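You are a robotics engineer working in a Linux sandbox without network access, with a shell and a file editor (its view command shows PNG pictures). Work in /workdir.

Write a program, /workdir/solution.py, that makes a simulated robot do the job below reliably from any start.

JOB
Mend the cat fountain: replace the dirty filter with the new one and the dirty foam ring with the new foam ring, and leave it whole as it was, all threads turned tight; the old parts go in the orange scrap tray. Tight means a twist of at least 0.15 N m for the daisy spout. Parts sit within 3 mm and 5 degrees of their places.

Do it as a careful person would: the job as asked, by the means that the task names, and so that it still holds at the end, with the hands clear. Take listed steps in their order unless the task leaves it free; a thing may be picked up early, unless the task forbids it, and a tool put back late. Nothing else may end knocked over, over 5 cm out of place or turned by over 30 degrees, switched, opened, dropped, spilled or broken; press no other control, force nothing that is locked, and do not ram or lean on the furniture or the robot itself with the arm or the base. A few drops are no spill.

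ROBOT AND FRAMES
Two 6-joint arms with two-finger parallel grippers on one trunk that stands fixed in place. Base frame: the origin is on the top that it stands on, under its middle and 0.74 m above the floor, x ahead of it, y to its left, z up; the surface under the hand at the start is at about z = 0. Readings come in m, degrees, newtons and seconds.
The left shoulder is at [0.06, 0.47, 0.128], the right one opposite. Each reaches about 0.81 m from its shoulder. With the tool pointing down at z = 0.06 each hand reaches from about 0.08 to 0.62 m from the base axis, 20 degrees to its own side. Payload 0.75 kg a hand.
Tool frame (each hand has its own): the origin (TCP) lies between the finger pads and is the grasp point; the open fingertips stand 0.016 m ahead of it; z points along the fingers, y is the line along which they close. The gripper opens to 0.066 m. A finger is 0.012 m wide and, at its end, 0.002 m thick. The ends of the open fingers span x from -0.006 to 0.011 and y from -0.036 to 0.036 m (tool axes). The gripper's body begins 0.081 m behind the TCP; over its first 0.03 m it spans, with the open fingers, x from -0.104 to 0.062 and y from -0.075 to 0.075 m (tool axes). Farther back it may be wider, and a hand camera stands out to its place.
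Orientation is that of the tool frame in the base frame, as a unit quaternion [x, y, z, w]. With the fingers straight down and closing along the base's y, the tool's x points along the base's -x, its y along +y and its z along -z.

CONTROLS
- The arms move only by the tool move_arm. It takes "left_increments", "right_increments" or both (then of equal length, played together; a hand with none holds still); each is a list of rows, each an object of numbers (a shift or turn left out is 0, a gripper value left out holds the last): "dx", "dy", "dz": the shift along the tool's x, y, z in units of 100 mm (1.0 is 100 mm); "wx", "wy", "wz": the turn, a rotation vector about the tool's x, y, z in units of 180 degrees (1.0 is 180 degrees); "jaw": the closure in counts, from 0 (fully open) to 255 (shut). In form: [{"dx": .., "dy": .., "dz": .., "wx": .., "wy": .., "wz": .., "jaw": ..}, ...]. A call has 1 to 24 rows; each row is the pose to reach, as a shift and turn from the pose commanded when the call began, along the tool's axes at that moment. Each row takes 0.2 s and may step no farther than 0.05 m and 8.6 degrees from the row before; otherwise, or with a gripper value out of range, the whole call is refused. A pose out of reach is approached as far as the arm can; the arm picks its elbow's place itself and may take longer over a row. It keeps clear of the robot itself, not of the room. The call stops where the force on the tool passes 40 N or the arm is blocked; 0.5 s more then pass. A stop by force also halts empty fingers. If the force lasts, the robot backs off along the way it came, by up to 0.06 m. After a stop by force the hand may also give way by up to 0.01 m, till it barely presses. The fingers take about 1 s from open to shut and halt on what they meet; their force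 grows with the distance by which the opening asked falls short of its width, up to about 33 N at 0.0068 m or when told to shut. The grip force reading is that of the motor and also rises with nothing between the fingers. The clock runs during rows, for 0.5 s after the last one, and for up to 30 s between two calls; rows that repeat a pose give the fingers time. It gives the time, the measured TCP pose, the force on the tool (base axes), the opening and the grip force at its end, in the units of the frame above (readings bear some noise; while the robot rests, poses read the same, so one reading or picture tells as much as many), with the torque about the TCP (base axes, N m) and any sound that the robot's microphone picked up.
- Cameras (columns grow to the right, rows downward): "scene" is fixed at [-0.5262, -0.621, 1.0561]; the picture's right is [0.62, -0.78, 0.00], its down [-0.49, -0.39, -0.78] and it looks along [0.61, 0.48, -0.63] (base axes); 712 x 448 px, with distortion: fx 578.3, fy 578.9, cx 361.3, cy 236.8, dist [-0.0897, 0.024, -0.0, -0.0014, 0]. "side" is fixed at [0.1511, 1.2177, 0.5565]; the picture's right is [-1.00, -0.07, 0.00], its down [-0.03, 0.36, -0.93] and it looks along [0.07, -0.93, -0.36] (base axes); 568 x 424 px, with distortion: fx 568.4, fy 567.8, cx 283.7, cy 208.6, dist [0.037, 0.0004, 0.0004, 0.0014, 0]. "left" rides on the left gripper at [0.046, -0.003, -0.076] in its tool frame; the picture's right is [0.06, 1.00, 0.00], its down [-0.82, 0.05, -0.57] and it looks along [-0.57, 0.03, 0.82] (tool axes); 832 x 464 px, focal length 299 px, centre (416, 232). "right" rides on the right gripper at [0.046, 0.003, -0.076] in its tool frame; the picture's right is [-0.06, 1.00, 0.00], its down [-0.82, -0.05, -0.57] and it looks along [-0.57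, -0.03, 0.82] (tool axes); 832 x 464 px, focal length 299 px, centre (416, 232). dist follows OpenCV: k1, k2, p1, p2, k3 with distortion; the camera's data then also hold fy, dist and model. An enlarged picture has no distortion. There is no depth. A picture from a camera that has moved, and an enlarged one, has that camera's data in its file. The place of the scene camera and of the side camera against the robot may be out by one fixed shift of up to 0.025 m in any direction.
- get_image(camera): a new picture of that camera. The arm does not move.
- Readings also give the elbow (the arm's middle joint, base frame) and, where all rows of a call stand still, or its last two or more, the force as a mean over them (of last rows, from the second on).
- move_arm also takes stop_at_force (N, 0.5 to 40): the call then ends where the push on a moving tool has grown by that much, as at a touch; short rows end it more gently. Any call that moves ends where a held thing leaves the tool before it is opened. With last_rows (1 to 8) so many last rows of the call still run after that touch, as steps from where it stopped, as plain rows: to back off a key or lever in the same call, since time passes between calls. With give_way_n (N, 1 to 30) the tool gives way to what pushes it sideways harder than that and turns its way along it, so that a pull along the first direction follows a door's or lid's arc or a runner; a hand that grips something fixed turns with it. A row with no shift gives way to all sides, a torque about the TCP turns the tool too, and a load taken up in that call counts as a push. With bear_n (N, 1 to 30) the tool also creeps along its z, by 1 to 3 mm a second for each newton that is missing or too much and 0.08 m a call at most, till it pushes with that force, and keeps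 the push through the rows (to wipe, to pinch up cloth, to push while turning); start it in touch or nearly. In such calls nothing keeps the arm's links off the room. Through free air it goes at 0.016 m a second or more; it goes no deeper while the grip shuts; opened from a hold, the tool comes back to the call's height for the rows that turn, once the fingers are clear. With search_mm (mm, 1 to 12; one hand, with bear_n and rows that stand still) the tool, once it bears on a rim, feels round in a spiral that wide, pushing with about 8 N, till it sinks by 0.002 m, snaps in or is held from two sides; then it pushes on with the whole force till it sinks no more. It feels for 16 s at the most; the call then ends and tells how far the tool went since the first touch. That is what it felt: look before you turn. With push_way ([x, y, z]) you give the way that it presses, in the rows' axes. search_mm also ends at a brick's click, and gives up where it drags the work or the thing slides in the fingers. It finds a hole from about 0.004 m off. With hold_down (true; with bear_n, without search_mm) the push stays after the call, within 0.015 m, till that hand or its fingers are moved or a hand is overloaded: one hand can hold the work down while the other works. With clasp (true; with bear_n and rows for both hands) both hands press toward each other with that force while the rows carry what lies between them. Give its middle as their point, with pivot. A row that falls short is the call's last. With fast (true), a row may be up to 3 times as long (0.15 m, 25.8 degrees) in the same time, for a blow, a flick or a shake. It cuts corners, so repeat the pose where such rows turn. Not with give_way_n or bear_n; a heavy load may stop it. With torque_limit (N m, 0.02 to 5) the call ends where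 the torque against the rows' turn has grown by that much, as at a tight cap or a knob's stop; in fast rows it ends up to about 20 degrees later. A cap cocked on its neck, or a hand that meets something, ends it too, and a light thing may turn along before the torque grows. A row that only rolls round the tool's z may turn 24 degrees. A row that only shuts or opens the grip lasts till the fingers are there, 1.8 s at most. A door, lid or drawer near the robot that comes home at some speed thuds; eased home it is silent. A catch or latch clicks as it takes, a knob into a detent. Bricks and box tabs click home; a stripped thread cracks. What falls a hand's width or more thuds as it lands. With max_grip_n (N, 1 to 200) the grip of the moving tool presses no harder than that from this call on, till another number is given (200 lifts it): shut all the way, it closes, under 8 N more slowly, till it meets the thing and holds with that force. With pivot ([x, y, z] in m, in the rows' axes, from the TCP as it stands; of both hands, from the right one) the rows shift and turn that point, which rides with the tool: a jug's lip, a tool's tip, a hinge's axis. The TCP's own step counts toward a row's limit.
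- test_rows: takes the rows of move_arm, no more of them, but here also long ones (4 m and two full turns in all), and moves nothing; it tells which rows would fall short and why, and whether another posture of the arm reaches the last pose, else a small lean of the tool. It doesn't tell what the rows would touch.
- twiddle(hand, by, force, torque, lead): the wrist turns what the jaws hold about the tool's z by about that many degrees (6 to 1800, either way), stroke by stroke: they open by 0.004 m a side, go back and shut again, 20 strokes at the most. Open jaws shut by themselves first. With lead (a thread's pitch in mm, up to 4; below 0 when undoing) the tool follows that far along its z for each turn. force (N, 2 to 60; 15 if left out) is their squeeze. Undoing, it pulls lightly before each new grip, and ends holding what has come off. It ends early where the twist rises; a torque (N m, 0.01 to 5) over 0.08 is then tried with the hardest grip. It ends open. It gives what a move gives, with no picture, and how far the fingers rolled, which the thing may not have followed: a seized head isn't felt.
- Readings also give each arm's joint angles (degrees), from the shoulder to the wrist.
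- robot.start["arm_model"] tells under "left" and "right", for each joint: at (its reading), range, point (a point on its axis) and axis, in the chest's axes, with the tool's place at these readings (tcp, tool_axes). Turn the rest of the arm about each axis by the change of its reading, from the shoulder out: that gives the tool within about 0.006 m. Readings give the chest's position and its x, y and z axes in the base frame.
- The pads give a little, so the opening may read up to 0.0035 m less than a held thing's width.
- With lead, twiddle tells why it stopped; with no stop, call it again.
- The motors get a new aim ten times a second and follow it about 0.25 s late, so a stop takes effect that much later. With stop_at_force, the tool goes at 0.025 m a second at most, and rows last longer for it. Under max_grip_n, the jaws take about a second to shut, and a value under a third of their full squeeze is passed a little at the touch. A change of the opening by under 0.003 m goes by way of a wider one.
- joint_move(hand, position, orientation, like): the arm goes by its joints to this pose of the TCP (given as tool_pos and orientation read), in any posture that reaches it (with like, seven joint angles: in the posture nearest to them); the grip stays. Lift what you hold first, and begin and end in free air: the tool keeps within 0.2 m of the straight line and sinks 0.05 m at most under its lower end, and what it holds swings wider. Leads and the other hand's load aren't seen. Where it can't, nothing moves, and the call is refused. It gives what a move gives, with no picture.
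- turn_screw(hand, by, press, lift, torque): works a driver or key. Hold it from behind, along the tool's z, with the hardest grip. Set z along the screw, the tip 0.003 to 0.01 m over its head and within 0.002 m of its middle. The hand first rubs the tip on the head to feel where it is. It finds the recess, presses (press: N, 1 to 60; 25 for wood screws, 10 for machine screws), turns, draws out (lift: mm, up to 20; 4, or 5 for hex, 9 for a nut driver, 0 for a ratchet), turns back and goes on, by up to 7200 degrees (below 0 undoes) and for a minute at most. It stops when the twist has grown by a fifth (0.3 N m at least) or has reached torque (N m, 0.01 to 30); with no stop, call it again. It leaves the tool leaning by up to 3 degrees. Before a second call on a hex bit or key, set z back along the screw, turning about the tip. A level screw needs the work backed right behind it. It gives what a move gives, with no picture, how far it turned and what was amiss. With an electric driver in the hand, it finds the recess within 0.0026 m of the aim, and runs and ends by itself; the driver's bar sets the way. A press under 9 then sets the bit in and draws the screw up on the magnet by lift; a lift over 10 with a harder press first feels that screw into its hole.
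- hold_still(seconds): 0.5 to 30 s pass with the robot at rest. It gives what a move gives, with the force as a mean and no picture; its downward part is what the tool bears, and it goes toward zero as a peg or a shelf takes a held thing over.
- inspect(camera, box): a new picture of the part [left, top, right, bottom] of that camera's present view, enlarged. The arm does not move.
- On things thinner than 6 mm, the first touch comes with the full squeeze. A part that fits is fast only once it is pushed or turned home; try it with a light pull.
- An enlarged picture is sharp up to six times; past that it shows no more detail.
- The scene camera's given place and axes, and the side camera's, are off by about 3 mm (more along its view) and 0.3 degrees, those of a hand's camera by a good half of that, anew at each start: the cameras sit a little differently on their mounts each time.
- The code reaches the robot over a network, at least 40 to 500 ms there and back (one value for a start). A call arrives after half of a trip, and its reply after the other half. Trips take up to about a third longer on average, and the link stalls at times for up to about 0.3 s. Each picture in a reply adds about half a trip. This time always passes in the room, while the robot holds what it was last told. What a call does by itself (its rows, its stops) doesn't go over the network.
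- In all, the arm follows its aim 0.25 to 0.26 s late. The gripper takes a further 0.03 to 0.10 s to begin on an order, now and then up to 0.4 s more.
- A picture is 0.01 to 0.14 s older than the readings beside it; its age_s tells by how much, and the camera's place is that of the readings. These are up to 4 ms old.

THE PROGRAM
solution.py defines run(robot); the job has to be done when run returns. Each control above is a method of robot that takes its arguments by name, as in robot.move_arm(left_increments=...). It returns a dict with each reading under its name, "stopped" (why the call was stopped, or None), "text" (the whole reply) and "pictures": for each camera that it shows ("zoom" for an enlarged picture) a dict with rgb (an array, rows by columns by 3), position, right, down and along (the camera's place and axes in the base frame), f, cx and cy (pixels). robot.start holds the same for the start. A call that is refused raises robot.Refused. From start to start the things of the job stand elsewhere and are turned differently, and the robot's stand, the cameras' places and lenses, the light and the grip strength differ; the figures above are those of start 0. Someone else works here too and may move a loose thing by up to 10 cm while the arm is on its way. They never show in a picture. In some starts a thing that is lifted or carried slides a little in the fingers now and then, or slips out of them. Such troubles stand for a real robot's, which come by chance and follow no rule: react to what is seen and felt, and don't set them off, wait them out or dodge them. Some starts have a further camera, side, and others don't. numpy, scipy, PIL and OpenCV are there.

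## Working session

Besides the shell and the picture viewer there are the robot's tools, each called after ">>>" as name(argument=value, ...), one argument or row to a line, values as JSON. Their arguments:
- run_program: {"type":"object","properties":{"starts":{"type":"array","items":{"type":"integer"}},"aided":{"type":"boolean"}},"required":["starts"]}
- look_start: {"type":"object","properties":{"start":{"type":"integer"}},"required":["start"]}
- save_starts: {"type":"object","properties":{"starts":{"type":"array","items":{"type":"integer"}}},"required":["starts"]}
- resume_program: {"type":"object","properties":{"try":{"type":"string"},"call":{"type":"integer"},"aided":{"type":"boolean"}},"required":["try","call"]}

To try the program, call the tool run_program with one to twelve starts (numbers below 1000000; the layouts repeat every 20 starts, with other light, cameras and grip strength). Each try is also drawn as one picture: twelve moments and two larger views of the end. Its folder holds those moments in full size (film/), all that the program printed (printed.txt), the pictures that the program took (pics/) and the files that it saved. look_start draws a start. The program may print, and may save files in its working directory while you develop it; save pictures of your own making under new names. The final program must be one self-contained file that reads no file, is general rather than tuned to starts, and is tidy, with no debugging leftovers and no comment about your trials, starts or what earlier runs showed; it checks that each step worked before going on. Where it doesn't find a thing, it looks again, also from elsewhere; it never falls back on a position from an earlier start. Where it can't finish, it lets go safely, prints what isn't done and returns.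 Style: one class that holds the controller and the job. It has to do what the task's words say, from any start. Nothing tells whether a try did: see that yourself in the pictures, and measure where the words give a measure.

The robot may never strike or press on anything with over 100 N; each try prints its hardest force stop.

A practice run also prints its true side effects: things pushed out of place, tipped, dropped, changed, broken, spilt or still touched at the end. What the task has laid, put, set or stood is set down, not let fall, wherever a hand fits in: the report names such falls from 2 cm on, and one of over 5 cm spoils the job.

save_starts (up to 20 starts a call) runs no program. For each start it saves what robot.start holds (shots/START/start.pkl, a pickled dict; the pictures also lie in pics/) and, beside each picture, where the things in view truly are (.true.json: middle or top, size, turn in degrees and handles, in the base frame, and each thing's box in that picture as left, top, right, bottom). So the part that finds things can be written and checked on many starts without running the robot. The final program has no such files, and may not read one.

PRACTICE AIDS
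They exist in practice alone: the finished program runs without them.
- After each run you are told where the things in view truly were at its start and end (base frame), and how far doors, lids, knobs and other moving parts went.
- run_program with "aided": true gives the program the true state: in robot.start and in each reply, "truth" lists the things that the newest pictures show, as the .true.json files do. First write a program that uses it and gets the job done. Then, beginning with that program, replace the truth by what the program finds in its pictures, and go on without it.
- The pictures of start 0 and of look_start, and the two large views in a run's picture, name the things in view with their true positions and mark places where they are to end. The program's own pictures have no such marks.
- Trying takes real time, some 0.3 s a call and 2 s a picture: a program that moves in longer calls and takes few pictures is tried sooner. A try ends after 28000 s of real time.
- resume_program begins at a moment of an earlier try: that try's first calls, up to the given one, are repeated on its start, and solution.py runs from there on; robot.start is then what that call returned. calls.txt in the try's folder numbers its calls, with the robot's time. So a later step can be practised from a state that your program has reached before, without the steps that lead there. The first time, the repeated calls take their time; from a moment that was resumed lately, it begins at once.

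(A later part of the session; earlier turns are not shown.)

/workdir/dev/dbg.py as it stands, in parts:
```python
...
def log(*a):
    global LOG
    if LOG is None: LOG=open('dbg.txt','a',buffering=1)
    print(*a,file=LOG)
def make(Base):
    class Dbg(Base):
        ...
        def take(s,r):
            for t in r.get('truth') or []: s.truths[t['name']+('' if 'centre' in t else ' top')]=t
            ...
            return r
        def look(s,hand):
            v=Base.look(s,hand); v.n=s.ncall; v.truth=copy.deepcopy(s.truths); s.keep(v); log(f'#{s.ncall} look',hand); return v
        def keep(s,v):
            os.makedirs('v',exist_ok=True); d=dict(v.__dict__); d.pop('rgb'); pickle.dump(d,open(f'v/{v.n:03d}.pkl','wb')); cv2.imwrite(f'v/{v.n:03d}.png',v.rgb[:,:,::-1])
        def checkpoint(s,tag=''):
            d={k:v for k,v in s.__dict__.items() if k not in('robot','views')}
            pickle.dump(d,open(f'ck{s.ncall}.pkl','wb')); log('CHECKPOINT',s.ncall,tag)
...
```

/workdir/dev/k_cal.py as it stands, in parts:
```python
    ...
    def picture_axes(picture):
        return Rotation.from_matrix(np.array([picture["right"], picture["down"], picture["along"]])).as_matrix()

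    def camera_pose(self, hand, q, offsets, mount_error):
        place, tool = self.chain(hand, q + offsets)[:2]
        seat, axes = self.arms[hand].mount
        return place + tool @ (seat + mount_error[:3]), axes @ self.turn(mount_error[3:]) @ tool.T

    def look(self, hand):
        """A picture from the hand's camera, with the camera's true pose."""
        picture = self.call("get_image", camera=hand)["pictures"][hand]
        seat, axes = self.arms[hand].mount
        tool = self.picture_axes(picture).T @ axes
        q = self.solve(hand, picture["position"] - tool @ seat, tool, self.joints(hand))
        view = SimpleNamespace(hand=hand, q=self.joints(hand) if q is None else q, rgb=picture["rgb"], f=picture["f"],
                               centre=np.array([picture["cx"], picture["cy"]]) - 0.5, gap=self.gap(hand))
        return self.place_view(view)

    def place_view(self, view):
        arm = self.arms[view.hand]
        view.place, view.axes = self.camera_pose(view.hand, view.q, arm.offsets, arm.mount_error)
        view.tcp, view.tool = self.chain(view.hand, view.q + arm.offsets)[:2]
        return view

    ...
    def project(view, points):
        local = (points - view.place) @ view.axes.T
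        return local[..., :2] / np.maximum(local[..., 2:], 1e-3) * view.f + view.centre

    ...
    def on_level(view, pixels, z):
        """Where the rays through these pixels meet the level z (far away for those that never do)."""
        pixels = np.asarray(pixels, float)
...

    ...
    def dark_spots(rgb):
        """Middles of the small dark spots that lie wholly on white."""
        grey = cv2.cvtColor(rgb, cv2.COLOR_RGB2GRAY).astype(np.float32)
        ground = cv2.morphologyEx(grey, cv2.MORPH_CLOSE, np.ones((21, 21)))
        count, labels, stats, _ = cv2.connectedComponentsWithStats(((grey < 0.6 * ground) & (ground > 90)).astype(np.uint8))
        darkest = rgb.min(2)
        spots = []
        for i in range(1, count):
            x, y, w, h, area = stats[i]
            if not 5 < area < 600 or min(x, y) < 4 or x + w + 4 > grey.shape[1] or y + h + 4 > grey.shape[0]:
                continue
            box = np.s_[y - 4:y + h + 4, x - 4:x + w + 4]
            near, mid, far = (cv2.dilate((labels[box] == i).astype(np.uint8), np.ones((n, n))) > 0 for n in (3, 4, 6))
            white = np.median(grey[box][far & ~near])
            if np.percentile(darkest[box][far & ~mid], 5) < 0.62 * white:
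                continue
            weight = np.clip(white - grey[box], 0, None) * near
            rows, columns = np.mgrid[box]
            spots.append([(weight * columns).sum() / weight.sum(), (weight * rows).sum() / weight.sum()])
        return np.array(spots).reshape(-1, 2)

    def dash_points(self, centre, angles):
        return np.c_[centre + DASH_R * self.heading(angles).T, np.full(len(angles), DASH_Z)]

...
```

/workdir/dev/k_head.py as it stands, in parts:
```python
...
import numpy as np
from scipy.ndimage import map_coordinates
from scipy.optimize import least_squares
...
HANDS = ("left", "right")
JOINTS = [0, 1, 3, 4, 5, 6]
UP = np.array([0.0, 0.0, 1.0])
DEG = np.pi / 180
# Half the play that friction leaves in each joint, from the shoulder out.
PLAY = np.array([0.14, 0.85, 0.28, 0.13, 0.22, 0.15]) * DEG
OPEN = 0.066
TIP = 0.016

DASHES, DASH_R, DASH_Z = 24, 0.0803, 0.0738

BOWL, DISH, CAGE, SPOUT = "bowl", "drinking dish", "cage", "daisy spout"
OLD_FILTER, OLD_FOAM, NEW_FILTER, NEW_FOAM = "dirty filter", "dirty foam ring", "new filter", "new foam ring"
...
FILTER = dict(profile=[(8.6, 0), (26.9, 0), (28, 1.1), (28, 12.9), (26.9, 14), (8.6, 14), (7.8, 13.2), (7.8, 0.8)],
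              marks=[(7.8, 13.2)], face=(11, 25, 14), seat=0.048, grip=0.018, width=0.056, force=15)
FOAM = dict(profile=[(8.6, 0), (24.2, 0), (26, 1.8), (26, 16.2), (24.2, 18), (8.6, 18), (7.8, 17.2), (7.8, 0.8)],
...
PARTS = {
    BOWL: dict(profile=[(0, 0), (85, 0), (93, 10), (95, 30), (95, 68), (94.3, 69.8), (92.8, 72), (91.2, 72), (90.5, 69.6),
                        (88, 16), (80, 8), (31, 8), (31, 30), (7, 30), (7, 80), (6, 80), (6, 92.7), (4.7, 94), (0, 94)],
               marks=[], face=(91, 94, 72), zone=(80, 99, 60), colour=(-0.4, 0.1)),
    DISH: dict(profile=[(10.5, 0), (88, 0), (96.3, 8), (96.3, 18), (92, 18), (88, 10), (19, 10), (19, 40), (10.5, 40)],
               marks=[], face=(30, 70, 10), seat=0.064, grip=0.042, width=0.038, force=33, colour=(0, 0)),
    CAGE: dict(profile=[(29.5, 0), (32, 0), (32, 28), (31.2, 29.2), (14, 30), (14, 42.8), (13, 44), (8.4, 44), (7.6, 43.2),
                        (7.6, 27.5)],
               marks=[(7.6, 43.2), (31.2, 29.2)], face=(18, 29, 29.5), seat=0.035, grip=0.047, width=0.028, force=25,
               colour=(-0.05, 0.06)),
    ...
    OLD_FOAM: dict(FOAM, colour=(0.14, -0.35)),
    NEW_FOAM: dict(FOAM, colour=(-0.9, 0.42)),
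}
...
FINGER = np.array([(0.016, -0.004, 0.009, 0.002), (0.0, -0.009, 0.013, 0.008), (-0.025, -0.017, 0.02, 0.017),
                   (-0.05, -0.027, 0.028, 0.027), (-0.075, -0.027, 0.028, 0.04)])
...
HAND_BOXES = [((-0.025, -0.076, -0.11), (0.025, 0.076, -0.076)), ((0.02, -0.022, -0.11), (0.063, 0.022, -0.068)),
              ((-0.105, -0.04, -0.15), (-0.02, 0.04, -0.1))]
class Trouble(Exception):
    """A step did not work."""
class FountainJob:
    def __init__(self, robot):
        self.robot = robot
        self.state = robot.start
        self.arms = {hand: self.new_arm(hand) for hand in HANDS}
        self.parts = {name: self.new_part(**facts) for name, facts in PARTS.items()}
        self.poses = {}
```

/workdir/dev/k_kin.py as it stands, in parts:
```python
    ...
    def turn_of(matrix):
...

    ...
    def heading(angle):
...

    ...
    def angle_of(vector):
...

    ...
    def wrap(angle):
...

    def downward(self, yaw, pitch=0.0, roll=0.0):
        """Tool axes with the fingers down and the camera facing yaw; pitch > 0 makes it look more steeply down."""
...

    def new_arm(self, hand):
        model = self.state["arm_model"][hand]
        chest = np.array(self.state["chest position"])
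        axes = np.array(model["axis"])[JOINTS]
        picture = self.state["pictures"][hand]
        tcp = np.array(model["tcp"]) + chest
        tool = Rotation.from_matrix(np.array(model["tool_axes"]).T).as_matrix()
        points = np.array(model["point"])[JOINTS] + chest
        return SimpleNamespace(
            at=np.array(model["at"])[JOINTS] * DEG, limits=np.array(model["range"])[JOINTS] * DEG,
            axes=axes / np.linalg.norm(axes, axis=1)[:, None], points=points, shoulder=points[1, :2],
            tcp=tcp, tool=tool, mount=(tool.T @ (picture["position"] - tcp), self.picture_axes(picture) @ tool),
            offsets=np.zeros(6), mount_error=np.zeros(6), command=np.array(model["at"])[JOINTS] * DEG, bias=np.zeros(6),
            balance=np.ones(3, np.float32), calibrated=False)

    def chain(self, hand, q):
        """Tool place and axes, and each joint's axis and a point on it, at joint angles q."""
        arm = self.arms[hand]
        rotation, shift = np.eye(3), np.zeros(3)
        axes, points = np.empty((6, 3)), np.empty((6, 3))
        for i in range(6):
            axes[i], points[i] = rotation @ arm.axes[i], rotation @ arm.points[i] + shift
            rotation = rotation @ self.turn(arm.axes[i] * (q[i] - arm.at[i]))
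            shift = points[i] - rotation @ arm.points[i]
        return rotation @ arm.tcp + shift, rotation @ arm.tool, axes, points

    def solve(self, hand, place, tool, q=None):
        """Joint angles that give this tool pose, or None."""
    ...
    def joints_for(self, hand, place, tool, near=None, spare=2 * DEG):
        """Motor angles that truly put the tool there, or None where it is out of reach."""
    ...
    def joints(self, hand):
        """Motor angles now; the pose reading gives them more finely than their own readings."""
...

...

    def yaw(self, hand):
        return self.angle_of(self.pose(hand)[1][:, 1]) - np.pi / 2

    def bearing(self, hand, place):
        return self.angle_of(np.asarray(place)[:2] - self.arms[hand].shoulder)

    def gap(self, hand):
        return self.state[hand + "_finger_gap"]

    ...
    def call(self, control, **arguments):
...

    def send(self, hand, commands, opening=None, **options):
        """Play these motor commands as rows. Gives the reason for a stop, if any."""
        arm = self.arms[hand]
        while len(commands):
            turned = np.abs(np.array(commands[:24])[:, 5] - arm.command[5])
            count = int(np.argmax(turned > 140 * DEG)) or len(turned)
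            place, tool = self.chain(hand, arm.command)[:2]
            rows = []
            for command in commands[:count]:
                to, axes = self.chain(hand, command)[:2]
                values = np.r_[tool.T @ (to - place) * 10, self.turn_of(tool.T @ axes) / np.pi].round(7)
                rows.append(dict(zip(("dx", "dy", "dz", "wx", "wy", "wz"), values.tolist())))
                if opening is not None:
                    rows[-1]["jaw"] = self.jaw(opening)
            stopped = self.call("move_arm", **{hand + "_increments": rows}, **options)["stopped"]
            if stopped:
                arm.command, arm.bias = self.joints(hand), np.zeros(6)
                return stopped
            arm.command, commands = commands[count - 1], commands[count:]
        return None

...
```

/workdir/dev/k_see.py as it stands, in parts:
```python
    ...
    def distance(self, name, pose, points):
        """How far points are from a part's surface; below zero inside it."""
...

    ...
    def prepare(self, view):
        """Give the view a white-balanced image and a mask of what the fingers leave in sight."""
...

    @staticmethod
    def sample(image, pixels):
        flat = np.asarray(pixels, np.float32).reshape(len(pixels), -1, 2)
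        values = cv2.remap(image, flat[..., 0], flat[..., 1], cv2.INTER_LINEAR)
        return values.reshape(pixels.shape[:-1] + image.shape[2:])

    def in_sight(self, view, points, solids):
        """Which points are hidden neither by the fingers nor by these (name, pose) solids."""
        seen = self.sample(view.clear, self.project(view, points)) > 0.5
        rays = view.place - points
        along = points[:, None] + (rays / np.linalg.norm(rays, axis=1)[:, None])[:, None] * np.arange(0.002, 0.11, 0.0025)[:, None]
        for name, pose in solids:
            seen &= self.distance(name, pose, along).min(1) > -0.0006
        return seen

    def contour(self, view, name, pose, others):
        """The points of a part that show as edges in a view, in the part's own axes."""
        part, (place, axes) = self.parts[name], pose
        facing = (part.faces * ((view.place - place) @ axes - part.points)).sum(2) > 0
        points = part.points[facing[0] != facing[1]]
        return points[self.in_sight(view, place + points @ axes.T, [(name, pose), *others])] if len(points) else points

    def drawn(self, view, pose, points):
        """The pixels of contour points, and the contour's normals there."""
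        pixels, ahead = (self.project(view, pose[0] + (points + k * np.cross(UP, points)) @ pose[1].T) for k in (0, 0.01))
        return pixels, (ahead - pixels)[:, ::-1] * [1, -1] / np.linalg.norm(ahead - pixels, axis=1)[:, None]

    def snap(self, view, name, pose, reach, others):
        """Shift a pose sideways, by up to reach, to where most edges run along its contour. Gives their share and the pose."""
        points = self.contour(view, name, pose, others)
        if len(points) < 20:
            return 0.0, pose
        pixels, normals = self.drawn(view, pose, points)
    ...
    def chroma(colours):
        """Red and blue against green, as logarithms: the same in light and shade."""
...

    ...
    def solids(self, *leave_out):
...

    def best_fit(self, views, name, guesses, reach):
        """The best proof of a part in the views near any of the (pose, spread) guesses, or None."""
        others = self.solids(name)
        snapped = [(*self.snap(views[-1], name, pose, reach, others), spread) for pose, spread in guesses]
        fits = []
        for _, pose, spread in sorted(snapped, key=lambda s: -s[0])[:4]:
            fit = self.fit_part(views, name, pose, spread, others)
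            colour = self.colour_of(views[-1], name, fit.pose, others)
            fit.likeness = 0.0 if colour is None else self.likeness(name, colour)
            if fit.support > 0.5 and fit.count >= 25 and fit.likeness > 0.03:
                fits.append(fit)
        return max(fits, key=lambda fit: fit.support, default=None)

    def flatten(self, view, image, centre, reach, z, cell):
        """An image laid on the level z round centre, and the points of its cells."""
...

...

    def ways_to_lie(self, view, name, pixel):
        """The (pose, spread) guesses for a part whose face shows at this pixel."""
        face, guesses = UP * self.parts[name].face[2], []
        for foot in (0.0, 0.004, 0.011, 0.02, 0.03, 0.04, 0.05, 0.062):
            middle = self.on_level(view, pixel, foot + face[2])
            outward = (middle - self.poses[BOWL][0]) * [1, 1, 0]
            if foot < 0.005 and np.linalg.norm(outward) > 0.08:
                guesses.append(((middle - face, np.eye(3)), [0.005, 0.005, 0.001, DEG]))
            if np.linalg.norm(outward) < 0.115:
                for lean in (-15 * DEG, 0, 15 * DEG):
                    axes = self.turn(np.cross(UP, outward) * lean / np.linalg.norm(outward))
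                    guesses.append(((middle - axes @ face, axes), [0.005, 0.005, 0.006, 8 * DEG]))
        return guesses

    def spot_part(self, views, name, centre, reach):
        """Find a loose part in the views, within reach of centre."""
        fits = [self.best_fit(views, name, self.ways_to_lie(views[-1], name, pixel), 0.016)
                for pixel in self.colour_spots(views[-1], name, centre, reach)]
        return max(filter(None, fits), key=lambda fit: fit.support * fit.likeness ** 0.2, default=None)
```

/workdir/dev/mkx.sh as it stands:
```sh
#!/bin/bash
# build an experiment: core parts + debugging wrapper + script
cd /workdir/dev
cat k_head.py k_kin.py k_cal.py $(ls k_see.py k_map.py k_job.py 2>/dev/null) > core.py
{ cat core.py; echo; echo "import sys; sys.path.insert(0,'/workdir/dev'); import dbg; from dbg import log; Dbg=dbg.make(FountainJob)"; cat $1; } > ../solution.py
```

```bash
cd /workdir/dev; cp k_kin.py k_kin_v2.py; cp k_cal.py k_cal_v1.py; python3 - <<'E'
s=open('k_kin.py').read()
i=s.index("    def new_arm"); j=s.index("    def chain")
s=s[:i]+'''    @staticmethod
    def compose(pose, inner):
        return pose[0] + pose[1] @ inner[0], pose[1] @ inner[1]

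    @staticmethod
    def inverse(pose):
        return -pose[1].T @ pose[0], pose[1].T

    def aligned(self, axes, direction):
        """These axes, leaned the shortest way so that their z points along direction."""
        hinge = np.cross(axes[:, 2], direction)
        sine = np.linalg.norm(hinge)
        return self.turn(hinge * np.arctan2(sine, axes[:, 2] @ direction) / max(sine, 1e-9)) @ axes

    @staticmethod
    def lean_of(pose):
        return np.arccos(min(1.0, abs(pose[1][2, 2])))

    def new_arm(self, hand):
        model, picture = self.state["arm_model"][hand], self.state["pictures"][hand]
        chest = np.array(self.state["chest position"])
        at, axes = np.array(model["at"])[JOINTS] * DEG, np.array(model["axis"])[JOINTS]
        tcp, points = np.array(model["tcp"]) + chest, np.array(model["point"])[JOINTS] + chest
        tool = Rotation.from_matrix(np.array(model["tool_axes"]).T).as_matrix()
        return SimpleNamespace(
            at=at, limits=np.array(model["range"])[JOINTS] * DEG, axes=axes / np.linalg.norm(axes, axis=1)[:, None],
            points=points, shoulder=points[1, :2], tcp=tcp, tool=tool, clockwise=np.sign(axes[5] @ tool[:, 2]),
            mount=(tool.T @ (picture["position"] - tcp), self.picture_axes(picture) @ tool),
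            offsets=np.zeros(6), mount_error=np.zeros(6), balance=np.ones(3, np.float32),
            command=at, bias=np.zeros(6), play=PLAY, holds=None, in_hand=None, parked=False)

'''+s[j:]
i=s.index("    def yaw(self"); j=s.index("    def bearing")
s=s[:i]+'''    def yaw(self, hand):
        return self.angle_of(self.pose(hand)[1][:, 1]) - np.pi / 2

    def wrist(self, hand):
        """The wrist's angle, clockwise from above; 0 is the middle of its range."""
        return self.joints(hand)[5] * self.arms[hand].clockwise

'''+s[j:]
i=s.index("    def send(self")
s=s[:i]+'''    def send(self, hand, commands, **options):
        """Play these motor commands as rows. Gives the reason for a stop, if any."""
        arm = self.arms[hand]
        steps, last = [], arm.command
        for command in commands:
            (a, a_axes), (b, b_axes) = self.chain(hand, last)[:2], self.chain(hand, command)[:2]
            turn = self.turn_of(a_axes.T @ b_axes)
            rolls_only = np.linalg.norm(b - a) < 1e-5 and np.linalg.norm(turn[:2]) < 1e-4
            count = 1 + int(max(np.linalg.norm(b - a) / 0.047, np.linalg.norm(turn) / ((23 if rolls_only else 8.2) * DEG)))
            steps += list(np.linspace(last, command, count + 1)[1:])
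            last = command
        while steps:
            count = int(np.argmax(np.abs(np.array(steps[:24]) - arm.command)[:, [0, 5]].sum(1) > 170 * DEG)) or len(steps[:24])
            place, tool = self.chain(hand, arm.command)[:2]
            rows = []
            for command in steps[:count]:
                to, axes = self.chain(hand, command)[:2]
                values = np.r_[tool.T @ (to - place) * 10, self.turn_of(tool.T @ axes) / np.pi].round(7)
                rows.append(dict(zip(("dx", "dy", "dz", "wx", "wy", "wz"), values.tolist())))
            stopped = self.call("move_arm", **{hand + "_increments": rows}, **options)["stopped"]
            if stopped:
                arm.command = self.joints(hand)
                return stopped
            arm.command, steps = steps[count - 1], steps[count:]
        return None

    def drive(self, hand, path, fade=0):
        """Drive the motors along a path, each led by its play. With fade they end in a dying sway,
        which leaves them at rest in the middle of the play."""
        arm = self.arms[hand]
        ways = np.clip(np.diff([self.joints(hand), *path], axis=0) / (0.02 * DEG), -1, 1)
        sways = np.r_[np.linspace(2.4, 0.6, fade) * (-1.0) ** np.arange(fade), 0] if fade else []
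        stopped = self.send(hand, [q + arm.bias + way * arm.play for q, way in zip(path, ways)]
                            + [path[-1] + arm.bias + sway * PLAY for sway in sways])
        if stopped:
            raise Trouble(f"the {hand} hand met something ({stopped})")

    def line(self, hand, place, tool, step, swing=False, eased=True):
        """Motor angles along a straight line to the pose, or (swing) along an arc round the shoulder."""
        arm, q = self.arms[hand], self.joints(hand)
        start, start_tool = self.pose(hand)
        sweep = self.wrap(self.bearing(hand, place) - self.bearing(hand, start)) if swing else 0.0
        centre, back = np.r_[arm.shoulder, 0], self.turn(-UP * sweep)
        end, end_tool = centre + back @ (place - centre), back @ tool
        goal = self.joints_for(hand, place, tool, spare=0)
        if goal is None:
            raise Trouble(f"a pose is out of the {hand} arm's reach")
        spin = (goal[5] - q[5]) * arm.clockwise
        rest = self.turn_of((start_tool @ self.turn(UP * spin)).T @ end_tool)
        radius = max(np.linalg.norm(p[:2] - arm.shoulder) for p in (start, place))
        length = np.hypot(np.linalg.norm(end - start), sweep * radius)
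        angle = max(abs(spin + rest[2] - sweep), abs(sweep) / 2) + np.linalg.norm(rest[:2])
        count = int(np.ceil(max(length / step, angle / (6.5 * DEG), 1)))
        pace = np.r_[0.4, np.ones(count - 1), 0.45, 0.15] if eased and count > 2 else np.ones(count)
        path = []
        for s in np.cumsum(pace) / pace.sum():
            round_z = self.turn(UP * sweep * s)
            q = self.joints_for(hand, centre + round_z @ (start + s * (end - start) - centre),
                                round_z @ start_tool @ self.turn(UP * spin * s) @ self.turn(rest * s), q, spare=-DEG)
            if q is None:
                raise Trouble(f"a path leaves the {hand} arm's reach")
            path.append(q)
        return path

    def move(self, hand, place, tool, step=0.03, swing=False):
        self.drive(hand, self.line(hand, place, tool, step, swing))

    def settle(self, hand, place, tool, within=0.0008, path=None):
        """Go to a pose in free air and trim the motors' sag until the readings agree with it."""
        arm = self.arms[hand]
        path = path or self.line(hand, place, tool, 0.02)
        for _ in range(4):
            self.drive(hand, path, fade=6)
            miss, path = path[-1] - self.joints(hand), path[-1:]
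            arm.bias = arm.bias + 0.8 * miss
            if np.linalg.norm((place - self.pose(hand)[0]) * [1, 1, 0.3]) < within and np.abs(miss).max() < 0.7 * DEG:
                break

    def glide(self, hand, place, tool, stride=0.015, pace=0.004):
        """Go straight up or down in strides, each corrected by what the last one missed.
        Gives False where something holds the hand back on its way down."""
        arm = self.arms[hand]
        path = self.line(hand, place, tool, min(pace, stride), eased=False)
        down = place[2] < self.pose(hand)[0][2]
        for part in np.array_split(path, int(np.ceil(len(path) * min(pace / stride, 1)))):
            way = np.clip((part[-1] - self.joints(hand)) / (0.1 * DEG), -1, 1)
            self.drive(hand, part)
            miss = part[-1] - self.joints(hand)
            if down and self.pose(hand)[0][2] - self.chain(hand, part[-1] + arm.offsets)[0][2] > 0.003:
                return False
            arm.play = np.clip(arm.play + 0.4 * miss * way, 0.5 * PLAY, 1.6 * PLAY)
            arm.bias = arm.bias + 0.4 * miss
        return True

    def sinking(self, hand):
        """The motors' turn for each metre that the tool goes straight down."""
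        place, _, axes, points = self.chain(hand, self.joints(hand) + self.arms[hand].offsets)
        return np.linalg.solve(np.vstack([np.cross(axes, place - points).T, axes.T]), np.r_[-UP, 0, 0, 0])

    def bear(self, hand, depth=0.0):
        """Let the arm rest where it is, or make it bear down as if to go this much deeper."""
        arm, sinking = self.arms[hand], self.sinking(hand)
        push = sinking * depth + arm.play * np.clip(sinking, -1, 1) * (depth > 0)
        self.send(hand, [np.r_[(self.joints(hand) + arm.bias + push)[:5], arm.command[5]]])

    def roll(self, hand, angle, lead=0.0, step=20 * DEG, **options):
        """Turn the wrist, clockwise from above, sinking by lead for each full turn. Gives the reason for a stop, if any."""
        arm = self.arms[hand]
        turn = (np.eye(6)[5] * arm.clockwise + self.sinking(hand) * lead / (2 * np.pi)) * angle
        return self.send(hand, np.linspace(arm.command, arm.command + turn, int(np.ceil(abs(angle) / step)) + 1)[1:], **options)

    def set_fingers(self, hand, opening, force=200):
        jaw = int(round(255 * np.clip(1 - opening / OPEN, 0, 1)))
        self.call("move_arm", **{hand + "_increments": [{"jaw": jaw}] * 2}, max_grip_n=force)

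'''
open('k_kin.py','w').write(s)

s=open('k_cal.py').read()
i=s.index("    def look(self"); j=s.index("    def place_view")
s=s[:i]+'''    def snapshot(self, hand):
        """A picture from the hand's camera, with the camera's true pose."""
        picture = self.call("get_image", camera=hand)["pictures"][hand]
        seat, axes = self.arms[hand].mount
        tool = self.picture_axes(picture).T @ axes
        q = self.solve(hand, picture["position"] - tool @ seat, tool, self.joints(hand))
        return self.place_view(SimpleNamespace(
            hand=hand, q=self.joints(hand) if q is None else q, rgb=picture["rgb"], f=picture["f"],
            centre=np.array([picture["cx"], picture["cy"]]) - 0.5, gap=self.gap(hand)))

    def look(self, hand):
        return self.prepare(self.snapshot(hand))

'''+s[j:]
s=s.replace("np.ones((21, 21))","np.ones((29, 29))").replace("5 < area < 600","5 < area < 1200")
i=s.index("    def dash_points")
s=s[:i]+'''    def dash_points(self, foot, angles):
        return foot + np.c_[DASH_R * self.heading(angles).T, np.full(len(angles), DASH_Z)]

    def find_dashes(self, view, level):
        """The dish in a view, by its dashes, if its foot is near this level; else None."""
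        pixels = self.dark_spots(view.rgb)
        points = self.on_level(view, pixels, level + DASH_Z)[:, :2]
        near = np.linalg.norm(points - view.place[:2], axis=1) < 0.7
        pixels, points = pixels[near], points[near]
        if len(points) < 9:
            return None
        centres = (points[:, None] + DASH_R * self.heading(np.arange(48) * np.pi / 24).T).reshape(-1, 2)
        radii = np.linalg.norm(points - centres[:, None], axis=2)
        votes = np.maximum(0, 1 - np.abs(radii - DASH_R) / 0.012).sum(1) - 0.5 * (radii < DASH_R - 0.025).sum(1)
        for _ in range(4):
            best = votes.argmax()
            found = self.match_dashes(view, pixels[np.abs(radii[best] - DASH_R) < 0.02], np.r_[centres[best], level])
            if found:
                return found
            votes[np.linalg.norm(centres - centres[best], axis=1) < 0.01] = -np.inf
        return None

    def match_dashes(self, view, pixels, foot):
        """Number the dashes by freeing the camera's pose until they lie evenly on their ring."""
        if len(pixels) < 9:
            return None

        def shifted(x):
            return SimpleNamespace(place=view.place + x[:3], axes=view.axes @ self.turn([x[3], x[4], 0]), f=view.f, centre=view.centre)

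        def spokes(x):
            return (self.on_level(shifted(x), pixels, foot[2] + DASH_Z) - foot)[:, :2]

        x = least_squares(lambda y: np.r_[(np.linalg.norm(spokes(y), axis=1) - DASH_R) / 0.0005, y[2] / 0.01, y[3:] / (4 * DEG)],
                          np.zeros(5), loss="soft_l1", x_scale=0.01, max_nfev=30).x
        for _ in range(3):
            angles = self.angle_of(spokes(x).T)
            phase = np.angle(np.exp(2j * np.pi * angles / DASH_STEP).sum()) / (2 * np.pi) * DASH_STEP
            angles = np.round((angles - phase) / DASH_STEP) * DASH_STEP
            fit = least_squares(lambda y: (self.project(shifted(y), self.dash_points(foot, y[5] + angles)) - pixels).ravel(),
                                np.r_[x[:5], phase], loss="cauchy", f_scale=0.5, x_scale=0.01, max_nfev=30)
            x = fit.x
        good = np.abs(fit.fun).reshape(-1, 2).max(1) < 0.35 + 0.03 / (view.place[2] - foot[2])
        if good.sum() < 9 or abs(x[2]) > 0.05 or np.abs(x[3:5]).max() > 12 * DEG:
            return None
        axes = view.axes.T @ shifted(x).axes
        middle = self.on_level(view, self.project(shifted(x), foot + UP * DASH_Z), foot[2] + DASH_Z)[:2]
        return SimpleNamespace(view=view, pixels=pixels[good], angles=x[5] + angles[good], middle=middle,
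                               pose=(view.place + axes @ (foot - shifted(x).place), axes))

    def fit_arm(self, hand, sightings):
        """Set the joint offsets and the camera mount that explain all sightings.
        Gives the misfit and the dish's place and turn as this arm sees them."""
        arm, seat = self.arms[hand], self.parts[DISH].seat
        spread = np.r_[np.full(6, 2.5 * DEG), np.full(3, 0.002), np.full(3, 0.25 * DEG)]
        phase = sightings[0].angles[0]
        spokes = [seen.angles - seen.angles[0] + np.round((seen.angles[0] - phase) / DASH_STEP) * DASH_STEP for seen in sightings]

        def misfit(x):
            out = [x[:12] / spread]
            for seen, angles in zip(sightings, spokes):
                place, axes = self.camera_pose(hand, seen.view.q, x[:6], x[6:12])
                view = SimpleNamespace(place=place, axes=axes, f=seen.view.f, centre=seen.view.centre)
                error = self.project(view, self.dash_points(np.r_[x[12:14], seat], x[14] + angles)) - seen.pixels
                out += [(error - error.mean(0)).ravel() / 0.15, error.mean(0) / 0.25]
            return np.concatenate(out)

        fit = least_squares(misfit, np.r_[arm.offsets, arm.mount_error, sightings[-1].middle, phase], x_scale=0.01, method="lm")
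        arm.offsets, arm.mount_error = fit.x[:6], fit.x[6:12]
        return np.sqrt(np.mean(fit.fun ** 2)), fit.x[12:]

    def viewpoint(self, hand, target, side, back, z, pitch=0.0, roll=0.0):
        """A tool pose, back from target and turned by side from the arm's own line; None if it is not safe to take."""
        yaw = self.bearing(hand, target) + side
        place, tool = np.r_[target[:2] - back * self.heading(yaw), z], self.downward(yaw, pitch, roll)
        if np.linalg.norm(place[:2]) < 0.19 or np.linalg.norm(place[:2] - self.arms[hand].shoulder) < 0.15 or place[0] < 0.02:
            return None
        return None if self.joints_for(hand, place, tool, spare=5 * DEG) is None else (place, tool)

    def calibrate(self, hand, centre, views):
        """Look at the dish from many sides and fit the arm's errors to what is seen.
        Gives the dish's place and turn, or None."""
        sightings, misfit, dish = [], np.inf, None
        for side, back, z, pitch, roll in CALIBRATION_VIEWS:
            poses = (self.viewpoint(hand, centre, side * share * DEG, back + more, z - 0.02 * (share < 1 and z > 0.2),
                                    (pitch * share - 120 * max(more - 0.06, 0)) * DEG, roll * DEG)
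                     for more in np.arange(0, 0.28, 0.03) for share in (1, 0.7, 0.45) if share > 0.9 - 6 * more)
            pose = next(filter(None, poses), None)
            if pose is None:
                continue
            self.move(hand, *pose, swing=True)
            self.call("hold_still", seconds=0.5)
            views.append(self.snapshot(hand))
            seen = self.find_dashes(views[-1], self.parts[DISH].seat)
            if seen:
                sightings.append(seen)
                misfit, dish = self.fit_arm(hand, sightings)
                centre = dish[:2]
        if len(sightings) < 4 or misfit > 2.5:
            self.arms[hand].offsets, self.arms[hand].mount_error = np.zeros(6), np.zeros(6)
            return None
        self.balance_on_dish(hand, sightings)
        return dish

    def balance_on_dish(self, hand, sightings):
        """Take the camera's colour cast from the white dish."""
        colours = []
        for seen in sightings:
            dashes = seen.pixels
            colours.append(self.sample(seen.view.rgb.astype(np.float32), dashes + 0.18 * (dashes.mean(0) - dashes)))
        colours = np.vstack(colours)
        white = np.median(colours[colours.sum(1) <= np.median(colours.sum(1))], 0)
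        self.arms[hand].balance = (white[1] / white).astype(np.float32)

    def reconcile(self, dishes):
        """Neither arm can see its own first joint's error. Turn both until they agree on the dish; gives its place."""
        def seen(hand, turn):
            shoulder = self.arms[hand].shoulder
            return np.r_[shoulder + self.turn(UP * turn)[:2, :2] @ (dishes[hand][:2] - shoulder), dishes[hand][2] + turn]

        def misfit(turns):
            apart = seen("left", turns[0]) - seen("right", turns[1])
            apart[2] = (apart[2] + DASH_STEP / 2) % DASH_STEP - DASH_STEP / 2
            return np.r_[apart / [0.001, 0.001, 0.2 * DEG], turns / (1.5 * DEG)]

        fit = least_squares(misfit, np.zeros(2))
        turns = fit.x if fit.cost < 25 else np.zeros(2)
        for hand, turn in zip(HANDS, turns):
            self.arms[hand].offsets[0] += turn * self.arms[hand].axes[0, 2]
        return seen(self.main, turns[HANDS.index(self.main)])[:2]

'''
open('k_cal.py','w').write(s)

s=open('k_head.py').read()
s=s.replace("from scipy.ndimage import map_coordinates","from scipy.ndimage import distance_transform_edt, map_coordinates")
s=s.replace("PLAY = np.array([0.14, 0.85, 0.28, 0.13, 0.22, 0.15]) * DEG","PLAY = np.array([0.14, 0.85, 0.4, 0.13, 0.3, 0.15]) * DEG")
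s=s.replace("DASHES, DASH_R, DASH_Z = 24, 0.0803, 0.0738\n","""# The ring of dashes on the dish, and the views of it that calibrate an arm: side, back, height, pitch, roll.
DASH_STEP, DASH_R, DASH_Z = 15 * DEG, 0.0803, 0.0098
CALIBRATION_VIEWS = [(0, 0.09, 0.24, 0, 0), (-35, 0.11, 0.21, -8, 8), (-70, 0.05, 0.2, 5, -8), (-20, 0.02, 0.2, 14, 0),
                     (10, 0.16, 0.19, -14, -8), (35, 0.1, 0.25, 0, 8), (70, 0.06, 0.19, 0, 8), (40, 0.02, 0.21, 14, -8),
                     (0, 0.07, 0.18, 0, 0)]

THREAD_LEAD, WRIST_END, TWIST = 0.003, 165 * DEG, 0.25
TRAY_HALF, TRAY_RIM, TRAY_FLOOR = np.array([0.085, 0.06]), 0.025, 0.004
# The map of the room round the robot: its lowest corner, its cell and its count of cells.
MAP_CORNER, MAP_CELL, MAP_SHAPE = np.array([-0.15, -0.8, 0.0]), np.array([0.01, 0.01, 0.02]), (91, 161, 17)
""")
s=s.replace("(92.8, 72), (91.2, 72)","(93, 71.4), (91.3, 71.4)").replace("face=(91, 94, 72)","face=(91.5, 93, 71.4)").replace("zone=(80, 99, 60), colour=(-0.4, 0.1)","zone=(80, 99, 60), colour=(-0.26, 0.04)")
s=s.replace("seat=0.064, grip=0.042","seat=0.064, grip=0.038").replace("seat=0.035, grip=0.047","seat=0.035, grip=0.049").replace("seat=0.048, grip=0.018,","seat=0.048, grip=0.019,").replace("colour=(-0.9, 0.42)","colour=(-0.8, 0.43)")
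s=s.replace("        self.poses = {}\n","""        self.poses = {}
        self.stack = [OLD_FOAM, OLD_FILTER, CAGE, DISH, SPOUT]
        self.main = self.tray = self.room = None
        self.spots = {}
""")
open('k_head.py','w').write(s)
E
cat > k_map.py <<'E'
    # ---------------------------------------------------------------- the table and what stands on it

    def look_round(self, hand, radius=0.22, sides=(-20, 15, 48, 78), z=0.3):
        """Pictures from above everything, from the hand's own side to the middle of the table."""
        shoulder = self.arms[hand].shoulder
        for side in sides:
            yaw = -np.sign(shoulder[1]) * side * DEG
            place = np.r_[shoulder + (radius + 0.001 * abs(side)) * self.heading(yaw), z]
            self.move(hand, place, self.downward(yaw, -0.25 * abs(side) * DEG), step=0.04, swing=True)
            yield self.snapshot(hand)

    def find_fountain(self, views):
        """The fountain's rough place. The pictures taken are added to views."""
        for radius, sides in ((0.22, (78, 48, 15, -20)), (0.3, (-5, 30, 62, 90)), (0.16, (100, 70, 40, 10))):
            fresh = []
            for hand in HANDS:
                self.use(hand)
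                fresh += self.look_round(hand, radius, sides)
            views += fresh
            sightings = list(filter(None, (self.find_dashes(view, self.parts[DISH].seat) for view in fresh)))
            if sightings:
                return max(sightings, key=lambda seen: len(seen.pixels)).middle
        raise Trouble("the fountain is nowhere to be seen")

    def survey(self):
        """Find the fountain, calibrate both arms on it, then map the table."""
        for hand in HANDS[::-1]:
            self.park(hand)
        for _ in range(3):
            views, dishes = [], {}
            centre = self.find_fountain(views)
            self.main, helper = sorted(HANDS, key=lambda hand: np.linalg.norm(centre - self.arms[hand].shoulder))
            for hand in (helper, self.main):
                self.use(hand)
                dishes[hand] = self.calibrate(hand, centre, views)
            if all(dish is not None for dish in dishes.values()):
                break
        else:
            raise Trouble("the arms cannot be calibrated")
        self.put_bowl(self.reconcile(dishes))
        views = [self.prepare(self.place_view(view)) for view in views]
        self.map_room(views)
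        self.see_tray(views)
        for name in (NEW_FILTER, NEW_FOAM):
            self.spot_in_any(views, name)

    def map_points(self):
        return MAP_CORNER + np.moveaxis(np.indices(MAP_SHAPE), 0, -1) * MAP_CELL

    def bare_table(self, view, wood):
        """Mask of the pixels that show bare wood."""
        tint, size = self.chroma(view.image), np.linalg.norm(wood)
        along, across = tint @ wood / size ** 2, np.abs(tint @ (wood[::-1] * [1, -1])) / size
        bare = (along > 0.4) & (along < 2.4) & (across < 0.05 + 0.15 * along * size) & (view.image[..., 0] > 45)
        return cv2.morphologyEx(bare.astype(np.float32), cv2.MORPH_OPEN, np.ones((3, 3))) * view.clear

    def map_room(self, views):
        """Space is free where bare wood was seen through it, and above such space. Keeps the distance to the rest."""
        points, votes = self.map_points(), np.zeros(MAP_SHAPE)
        for hand in HANDS:
            own = [view for view in views if view.hand == hand]
            wood = np.median(np.vstack([self.chroma(view.image[:150:8, ::8]).reshape(-1, 2) for view in own
                                        if view.place[2] > 0.33]), 0)
            for view in own:
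                rays = points - view.place
                steep = -rays[..., 2] > 0.35 * np.linalg.norm(rays, axis=-1)
                votes += self.sample(self.bare_table(view, wood), self.project(view, points)) * steep
        free = np.maximum.accumulate(votes > [0.9] + np.zeros(MAP_SHAPE) + 0.9 * (points[..., 2] > 0), axis=2)
        free |= np.linalg.norm((points - self.poses[BOWL][0])[..., :2], axis=-1) < 0.115
        free[..., -2:] |= (np.linalg.norm(points[..., :2], axis=-1) > 0.06)[..., -2:]
        self.room = distance_transform_edt(free, sampling=MAP_CELL)

    def room_at(self, points):
        """How far points are from the things that are known only from the map."""
        cells = np.moveaxis((np.asarray(points) - MAP_CORNER) / MAP_CELL, -1, 0)
        return map_coordinates(self.room, cells.reshape(3, -1), order=1, mode="nearest").reshape(cells.shape[1:]) - 0.005

    def see_tray(self, views):
        """Find the orange tray in the views; keeps its place and turn. Gives whether it was found."""
        cell, orange = 0.004, 0
        middle, reach = (np.array([0.25, 0.0]), 0.6) if self.tray is None else (self.tray[0], 0.3)
        for view in views:
            colours, points = self.flatten(view, view.image, middle, reach, TRAY_RIM * 0.7, cell)
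            weight = self.sample(view.clear, self.project(view, points))
            weight *= ((view.place[2] / np.linalg.norm(points - view.place, axis=2)) ** 4) * (self.in_front(view, points))
            red = self.chroma(colours)[..., 0] > 0.5
            orange = orange + np.dstack([weight * red, weight])
        proof = ((2 * orange[..., 0] - orange[..., 1]) / (orange[..., 1] + 0.01)).astype(np.float32)
        steps = np.stack(np.meshgrid(*[np.arange(-32, 33) * cell] * 2, indexing="ij"), -1)
        best = (0.45, None)
        for yaw in np.arange(0, 180, 4) * DEG:
            outside = (np.abs(steps @ self.turn(UP * yaw)[:2, :2]) - TRAY_HALF).max(2)
            shape = np.where(outside < 0.02, np.clip(-outside / cell, -1, 1), 0) * (outside > -0.025)
            votes = cv2.filter2D(proof, -1, (shape / np.abs(shape).sum()).astype(np.float32))
            if votes.max() > best[0]:
                place = points[np.unravel_index(votes.argmax(), votes.shape)]
                best = (votes.max(), (np.r_[place[:2], TRAY_FLOOR], self.turn(UP * yaw)))
        self.tray = best[1] or self.tray
        return best[1] is not None

    def in_front(self, view, points):
        """Which of these points of the table are not hidden by the fountain or by what the hand holds."""
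        seen = np.ones(points.shape[:-1], bool)
        for name, (place, _) in self.solids():
            part = self.parts[name]
            for z in (place[2], place[2] + part.height * 0.7):
                crossing = view.place + (points - view.place) * np.clip((z - view.place[2]) / (points[..., 2:] - view.place[2]), 0, 1)
                seen &= np.linalg.norm((crossing - place)[..., :2], axis=-1) > part.radius + 0.003
        return seen

    def spot_in_any(self, views, name):
        """Note where a loose part lies, if the views agree on a place. Gives whether they do."""
        fits = list(filter(None, (self.spot_part([view], name, view.place, 0.35, flat=True) for view in views[::2])))
        places = np.array([fit.pose[0] for fit in fits]).reshape(-1, 3)
        near = np.linalg.norm(places[:, None] - places, axis=2) < 0.012
        weights = np.array([fit.support ** 3 * fit.count for fit in fits])
        if fits and near[(near @ weights).argmax()].sum() >= 2:
            self.poses[name] = fits[(near[(near @ weights).argmax()] * weights).argmax()].pose
        return name in self.poses

    # ---------------------------------------------------------------- planning

    def hand_points(self, opening):
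        """Points all over the fingers and the body of the hand, in tool axes."""
        points = []
        for z in np.arange(TIP, -0.076, -0.004):
            low, high, thick = (np.interp(-z, -FINGER[:, 0], FINGER[:, k]) for k in (1, 2, 3))
            points += [(x, side * (opening / 2 + y), z) for side in (-1, 1) for x in np.linspace(low, high, 4)
                       for y in (0, thick / 2, thick)]
        for low, high in HAND_BOXES:
            points += list(np.stack(np.meshgrid(*np.linspace(low, high, 6).T), -1).reshape(-1, 3))
        return np.array(points)

    def tray_distance(self, points):
        """How far points are from the tray's walls."""
        local = (points - self.tray[0]) @ self.tray[1]
        across = np.abs((np.abs(local[..., :2]) - TRAY_HALF + 0.004).max(-1)) - 0.004
        return np.hypot(np.maximum(across, 0), np.maximum(points[..., 2] - TRAY_RIM, 0)) + np.minimum(across, 0)

    def crowding(self, name, points, place, tool):
        """The cost of bringing the hand down to this pose round a part: it grows as other things come near."""
        points = place + points @ tool.T
        points = np.vstack([points, points[::3] + UP * 0.015, points[::3] + UP * 0.03])
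        gaps = [self.distance(other, pose, points).min() for other, pose in self.solids(name, *self.stack * (name in self.stack))]
        gaps += [points[points[:, 2] > 0.01, 2].min()]
        if self.tray is not None:
            gaps.append(self.tray_distance(points).min())
        unknown = self.room_at(points[points[:, 2] > 0.06]).min()
        return (np.maximum(0, 1 - np.array(gaps) / 0.012) ** 2).sum() * 8 + max(0, 1 - unknown / 0.04) ** 2 * 3

    def easiest(self, hand, name, opening, choices):
        """Of the (place, tool, cost) choices, the reachable one that leaves the hand most room."""
        points, best = self.hand_points(opening), (np.inf, None)
        costs = [cost + self.crowding(name, points, place, tool) for place, tool, cost in choices]
        for i in np.argsort(costs):
            place, tool, _ = choices[i]
            if costs[i] >= best[0]:
                break
            q = self.joints_for(hand, place, tool, spare=6 * DEG)
            if q is not None and self.joints_for(hand, self.overhead(hand, place), tool, q) is not None:
                best = min(best, (costs[i] + 0.3 * (q[5] / np.pi) ** 2, i))
        if best[1] is None:
            raise Trouble(f"the {hand} hand cannot reach for the {name}")
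        return choices[best[1]][:2]

    def overhead(self, hand, place):
        """The point over this place at which the hand, and what it holds, pass above the fountain."""
        arm = self.arms[hand]
        top = max(pose[0][2] + self.parts[name].height for name, pose in self.solids(arm.holds))
        return np.r_[place[:2], max(top + 0.016 + (TIP if arm.holds is None else arm.in_hand[0][2]), 0.135)]

    def lean_for(self, hand, place):
        """The least outward lean of the tool with which the hand reaches this place; None if none does."""
        for lean in (0, -10, -20):
            tool = self.downward(self.bearing(hand, place), lean * DEG)
            if self.joints_for(hand, np.r_[place[:2], 0.14], tool, spare=12 * DEG) is not None:
                return lean * DEG
        return None

    def choose_spot(self, name, hands):
        """A clear spot on the table for a part, that these hands reach."""
        radius = self.parts[name].radius
        points = self.map_points()[..., 0, :].reshape(-1, 3)
        points = points[(np.abs(points[:, 0] - 0.25) < 0.175) & (np.abs(points[:, 1]) < 0.555)]
        taken = [(pose[0], self.parts[other].radius + 0.01 * (other == BOWL)) for other, pose in self.solids(name)]
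        taken += [(spot, self.parts[other].radius) for other, spot in self.spots.items() if other != name]
        gaps = np.min([self.room_at(points)] + [np.linalg.norm((points - place)[:, :2], axis=1) - size for place, size in taken], 0)
        if self.tray is not None:
            gaps = np.minimum(gaps, (np.abs((points - self.tray[0]) @ self.tray[1])[:, :2] - TRAY_HALF).max(1))
        reaches = np.array([np.linalg.norm(points[:, :2] - self.arms[hand].shoulder, axis=1) for hand in hands])
        merit = np.minimum(gaps - radius, 0.04) + 2 * np.minimum(gaps - radius - 0.012, 0)
        merit += 0.5 * np.minimum(self.room_at(points + UP * 0.12) - 0.12, 0) - 0.03 * np.linalg.norm(points - self.poses[BOWL][0], axis=1)
        merit -= (0.25 * np.maximum(reaches - 0.52, 0) + 0.5 * np.maximum(0.24 - reaches, 0)).sum(0)
        leaning = len(hands) > 1
        for i in np.argsort(-merit):
            if gaps[i] > radius and reaches[:, i].max() < (0.66 if leaning else 0.53):
                if all(self.lean_for(hand, points[i]) is not None for hand in hands):
                    return points[i]
        raise Trouble(f"the table has no room for the {name}")

    def route(self, hand, place, tool):
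        """Motor angles for a level move, straight or in an arc, whichever keeps farther from things."""
        points, routes = self.hand_points(self.gap(hand))[::7], []
        for swing in (False, True):
            try:
                path = self.line(hand, place, tool, 0.03, swing)
            except Trouble:
                continue
            poses = [self.chain(hand, q + self.arms[hand].offsets)[:2] for q in path]
            room = np.array([min(self.room_at(at + points @ axes.T).min(), np.linalg.norm(at[:2] - self.arms[hand].shoulder) - 0.15)
                             for at, axes in poses])
            routes.append((np.mean(np.maximum(0, 0.06 - room) ** 2), swing, path))
        if not routes:
            raise Trouble(f"the {hand} hand has no way there")
        return min(routes)[2]

    def rise(self, hand):
        """Go straight up to where the hand passes above the fountain."""
        place, tool = self.pose(hand)
        clear = self.overhead(hand, place)
        while clear[2] > place[2] + 0.004 and self.joints_for(hand, clear, tool, self.joints(hand), spare=0) is None:
            clear[2] -= 0.004
        if clear[2] > place[2] + 0.004:
            self.move(hand, clear, tool, step=0.02)

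    def travel(self, hand, place, tool, within=None):
        """Go over everything to the point above a place; within asks for that precision there."""
        self.use(hand)
        self.rise(hand)
        place = self.overhead(hand, place)
        path = self.route(hand, place, tool)
        if within:
            self.settle(hand, place, tool, within, path)
        else:
            self.drive(hand, path)

    def park(self, hand):
        """Draw the hand up and back to its own side."""
        arm = self.arms[hand]
        if BOWL in self.poses:
            self.rise(hand)
        place, bearing = self.pose(hand)[0], self.bearing(hand, self.pose(hand)[0])
        if np.linalg.norm(place[:2] - arm.shoulder) > 0.36 and self.room is None:
            self.move(hand, np.r_[arm.shoulder + 0.3 * self.heading(bearing), max(place[2], 0.25)], self.downward(bearing), step=0.04)
        self.move(hand, np.r_[arm.shoulder + [0.22, 0], 0.28], self.downward(0), step=0.04, swing=True)
        arm.parked = True

    def use(self, hand):
        """Get the other hand out of this one's way."""
        for other, arm in self.arms.items():
            if other != hand and not arm.parked:
                self.park(other)
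        self.arms[hand].parked = False

    def put_bowl(self, centre):
        """Note the bowl's place, and with it that of all that sits on its riser."""
        self.poses[BOWL] = (np.r_[centre[:2], 0], np.eye(3))
        for name in self.stack:
            axes = self.aligned(self.poses[name][1], UP) if name in self.poses else np.eye(3)
            self.poses[name] = (np.r_[centre[:2], self.parts[name].seat], axes)

E
python3 - <<'E'
s=open('/workdir/dev/k_see.py').read()
s=s.replace("def ways_to_lie(self, view, name, pixel):","def ways_to_lie(self, view, name, pixel, flat):")
s=s.replace("""            if foot < 0.005 and np.linalg.norm(outward) > 0.08:
""","""            if foot < 0.005 and np.linalg.norm(outward) > 0.08:
""")
s=s.replace("""            if np.linalg.norm(outward) < 0.115:
""","""            if not flat and (0.03 if foot > 0.01 else 0.07) < np.linalg.norm(outward) < 0.115:
""")
s=s.replace("def spot_part(self, views, name, centre, reach):","def spot_part(self, views, name, centre, reach, flat=False):").replace("self.ways_to_lie(views[-1], name, pixel)","self.ways_to_lie(views[-1], name, pixel, flat)")
s=s.replace("fit.likeness > 0.03","fit.likeness > 0.15")
s+="\n"
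open('/workdir/dev/k_see.py','w').write(s)
s=open('/workdir/dev/dbg.py').read()
s=s.replace("""        def look(s,hand):
            v=Base.look(s,hand)""","""        def snapshot(s,hand):
            v=Base.snapshot(s,hand)""")
s=s.replace("""        def keep(s,v):""","""        def fit_arm(s,h,S):
            r=Base.fit_arm(s,h,S); log('   fit',h,len(S),len(S[-1].pixels),'%.2f'%r[0],r[1]); return r
        def keep(s,v):""")
open('/workdir/dev/dbg.py','w').write(s)
E
cat > x12.py <<'E'
def run(robot):
    import time; s=Dbg(robot); t=time.process_time()
    s.survey(); s.checkpoint()
    for h,a in s.arms.items(): log('@',h,a.offsets/DEG,a.mount_error[:3]*1e3,a.balance)
    T=s.truths
    log('@ bowl',s.poses[BOWL][0],T['cat fountain']['centre'],'tray',s.tray and (s.tray[0],round(s.angle_of(s.tray[1][:,0])/DEG)),[(t['centre'],t['yaw']) for n,t in T.items() if 'tray' in n and 'centre' in t])
    for n in(NEW_FILTER,NEW_FOAM): log('@',n,s.poses.get(n,[None])[0],T.get(n,{}).get('centre'))
    log('@ cpu',time.process_time()-t,'time',s.state['time_s'])
    h=s.main; c=s.poses[BOWL][0]
    for r in(0.3,0.46):
        b=-np.sign(s.arms[h].shoulder[1])*0.6; p=np.r_[s.arms[h].shoulder+r*s.heading(b),0.25]; R=s.downward(b)
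        s.move(h,p+UP*0.03,R,swing=True); log('@ move err',((s.pose(h)[0]-p-UP*0.03)*1e3).round(1)); s.settle(h,p,R); log('@ settle',((s.pose(h)[0]-p)*1e3).round(1))
        for dz in(-0.015,-0.03,-0.06,-0.045,0):
            ok=s.glide(h,p+UP*dz,R); log('@  glide',dz,ok,((s.pose(h)[0]-p-UP*dz)*1e3).round(1),(s.arms[h].play/DEG).round(2),(s.arms[h].bias/DEG).round(2))
E
./mkx.sh x12.py; python3 -m pyflakes ../solution.py 2>/dev/null; python3 -c "import ast;ast.parse(open('/workdir/solution.py').read())"
```

```text
(no output)
```

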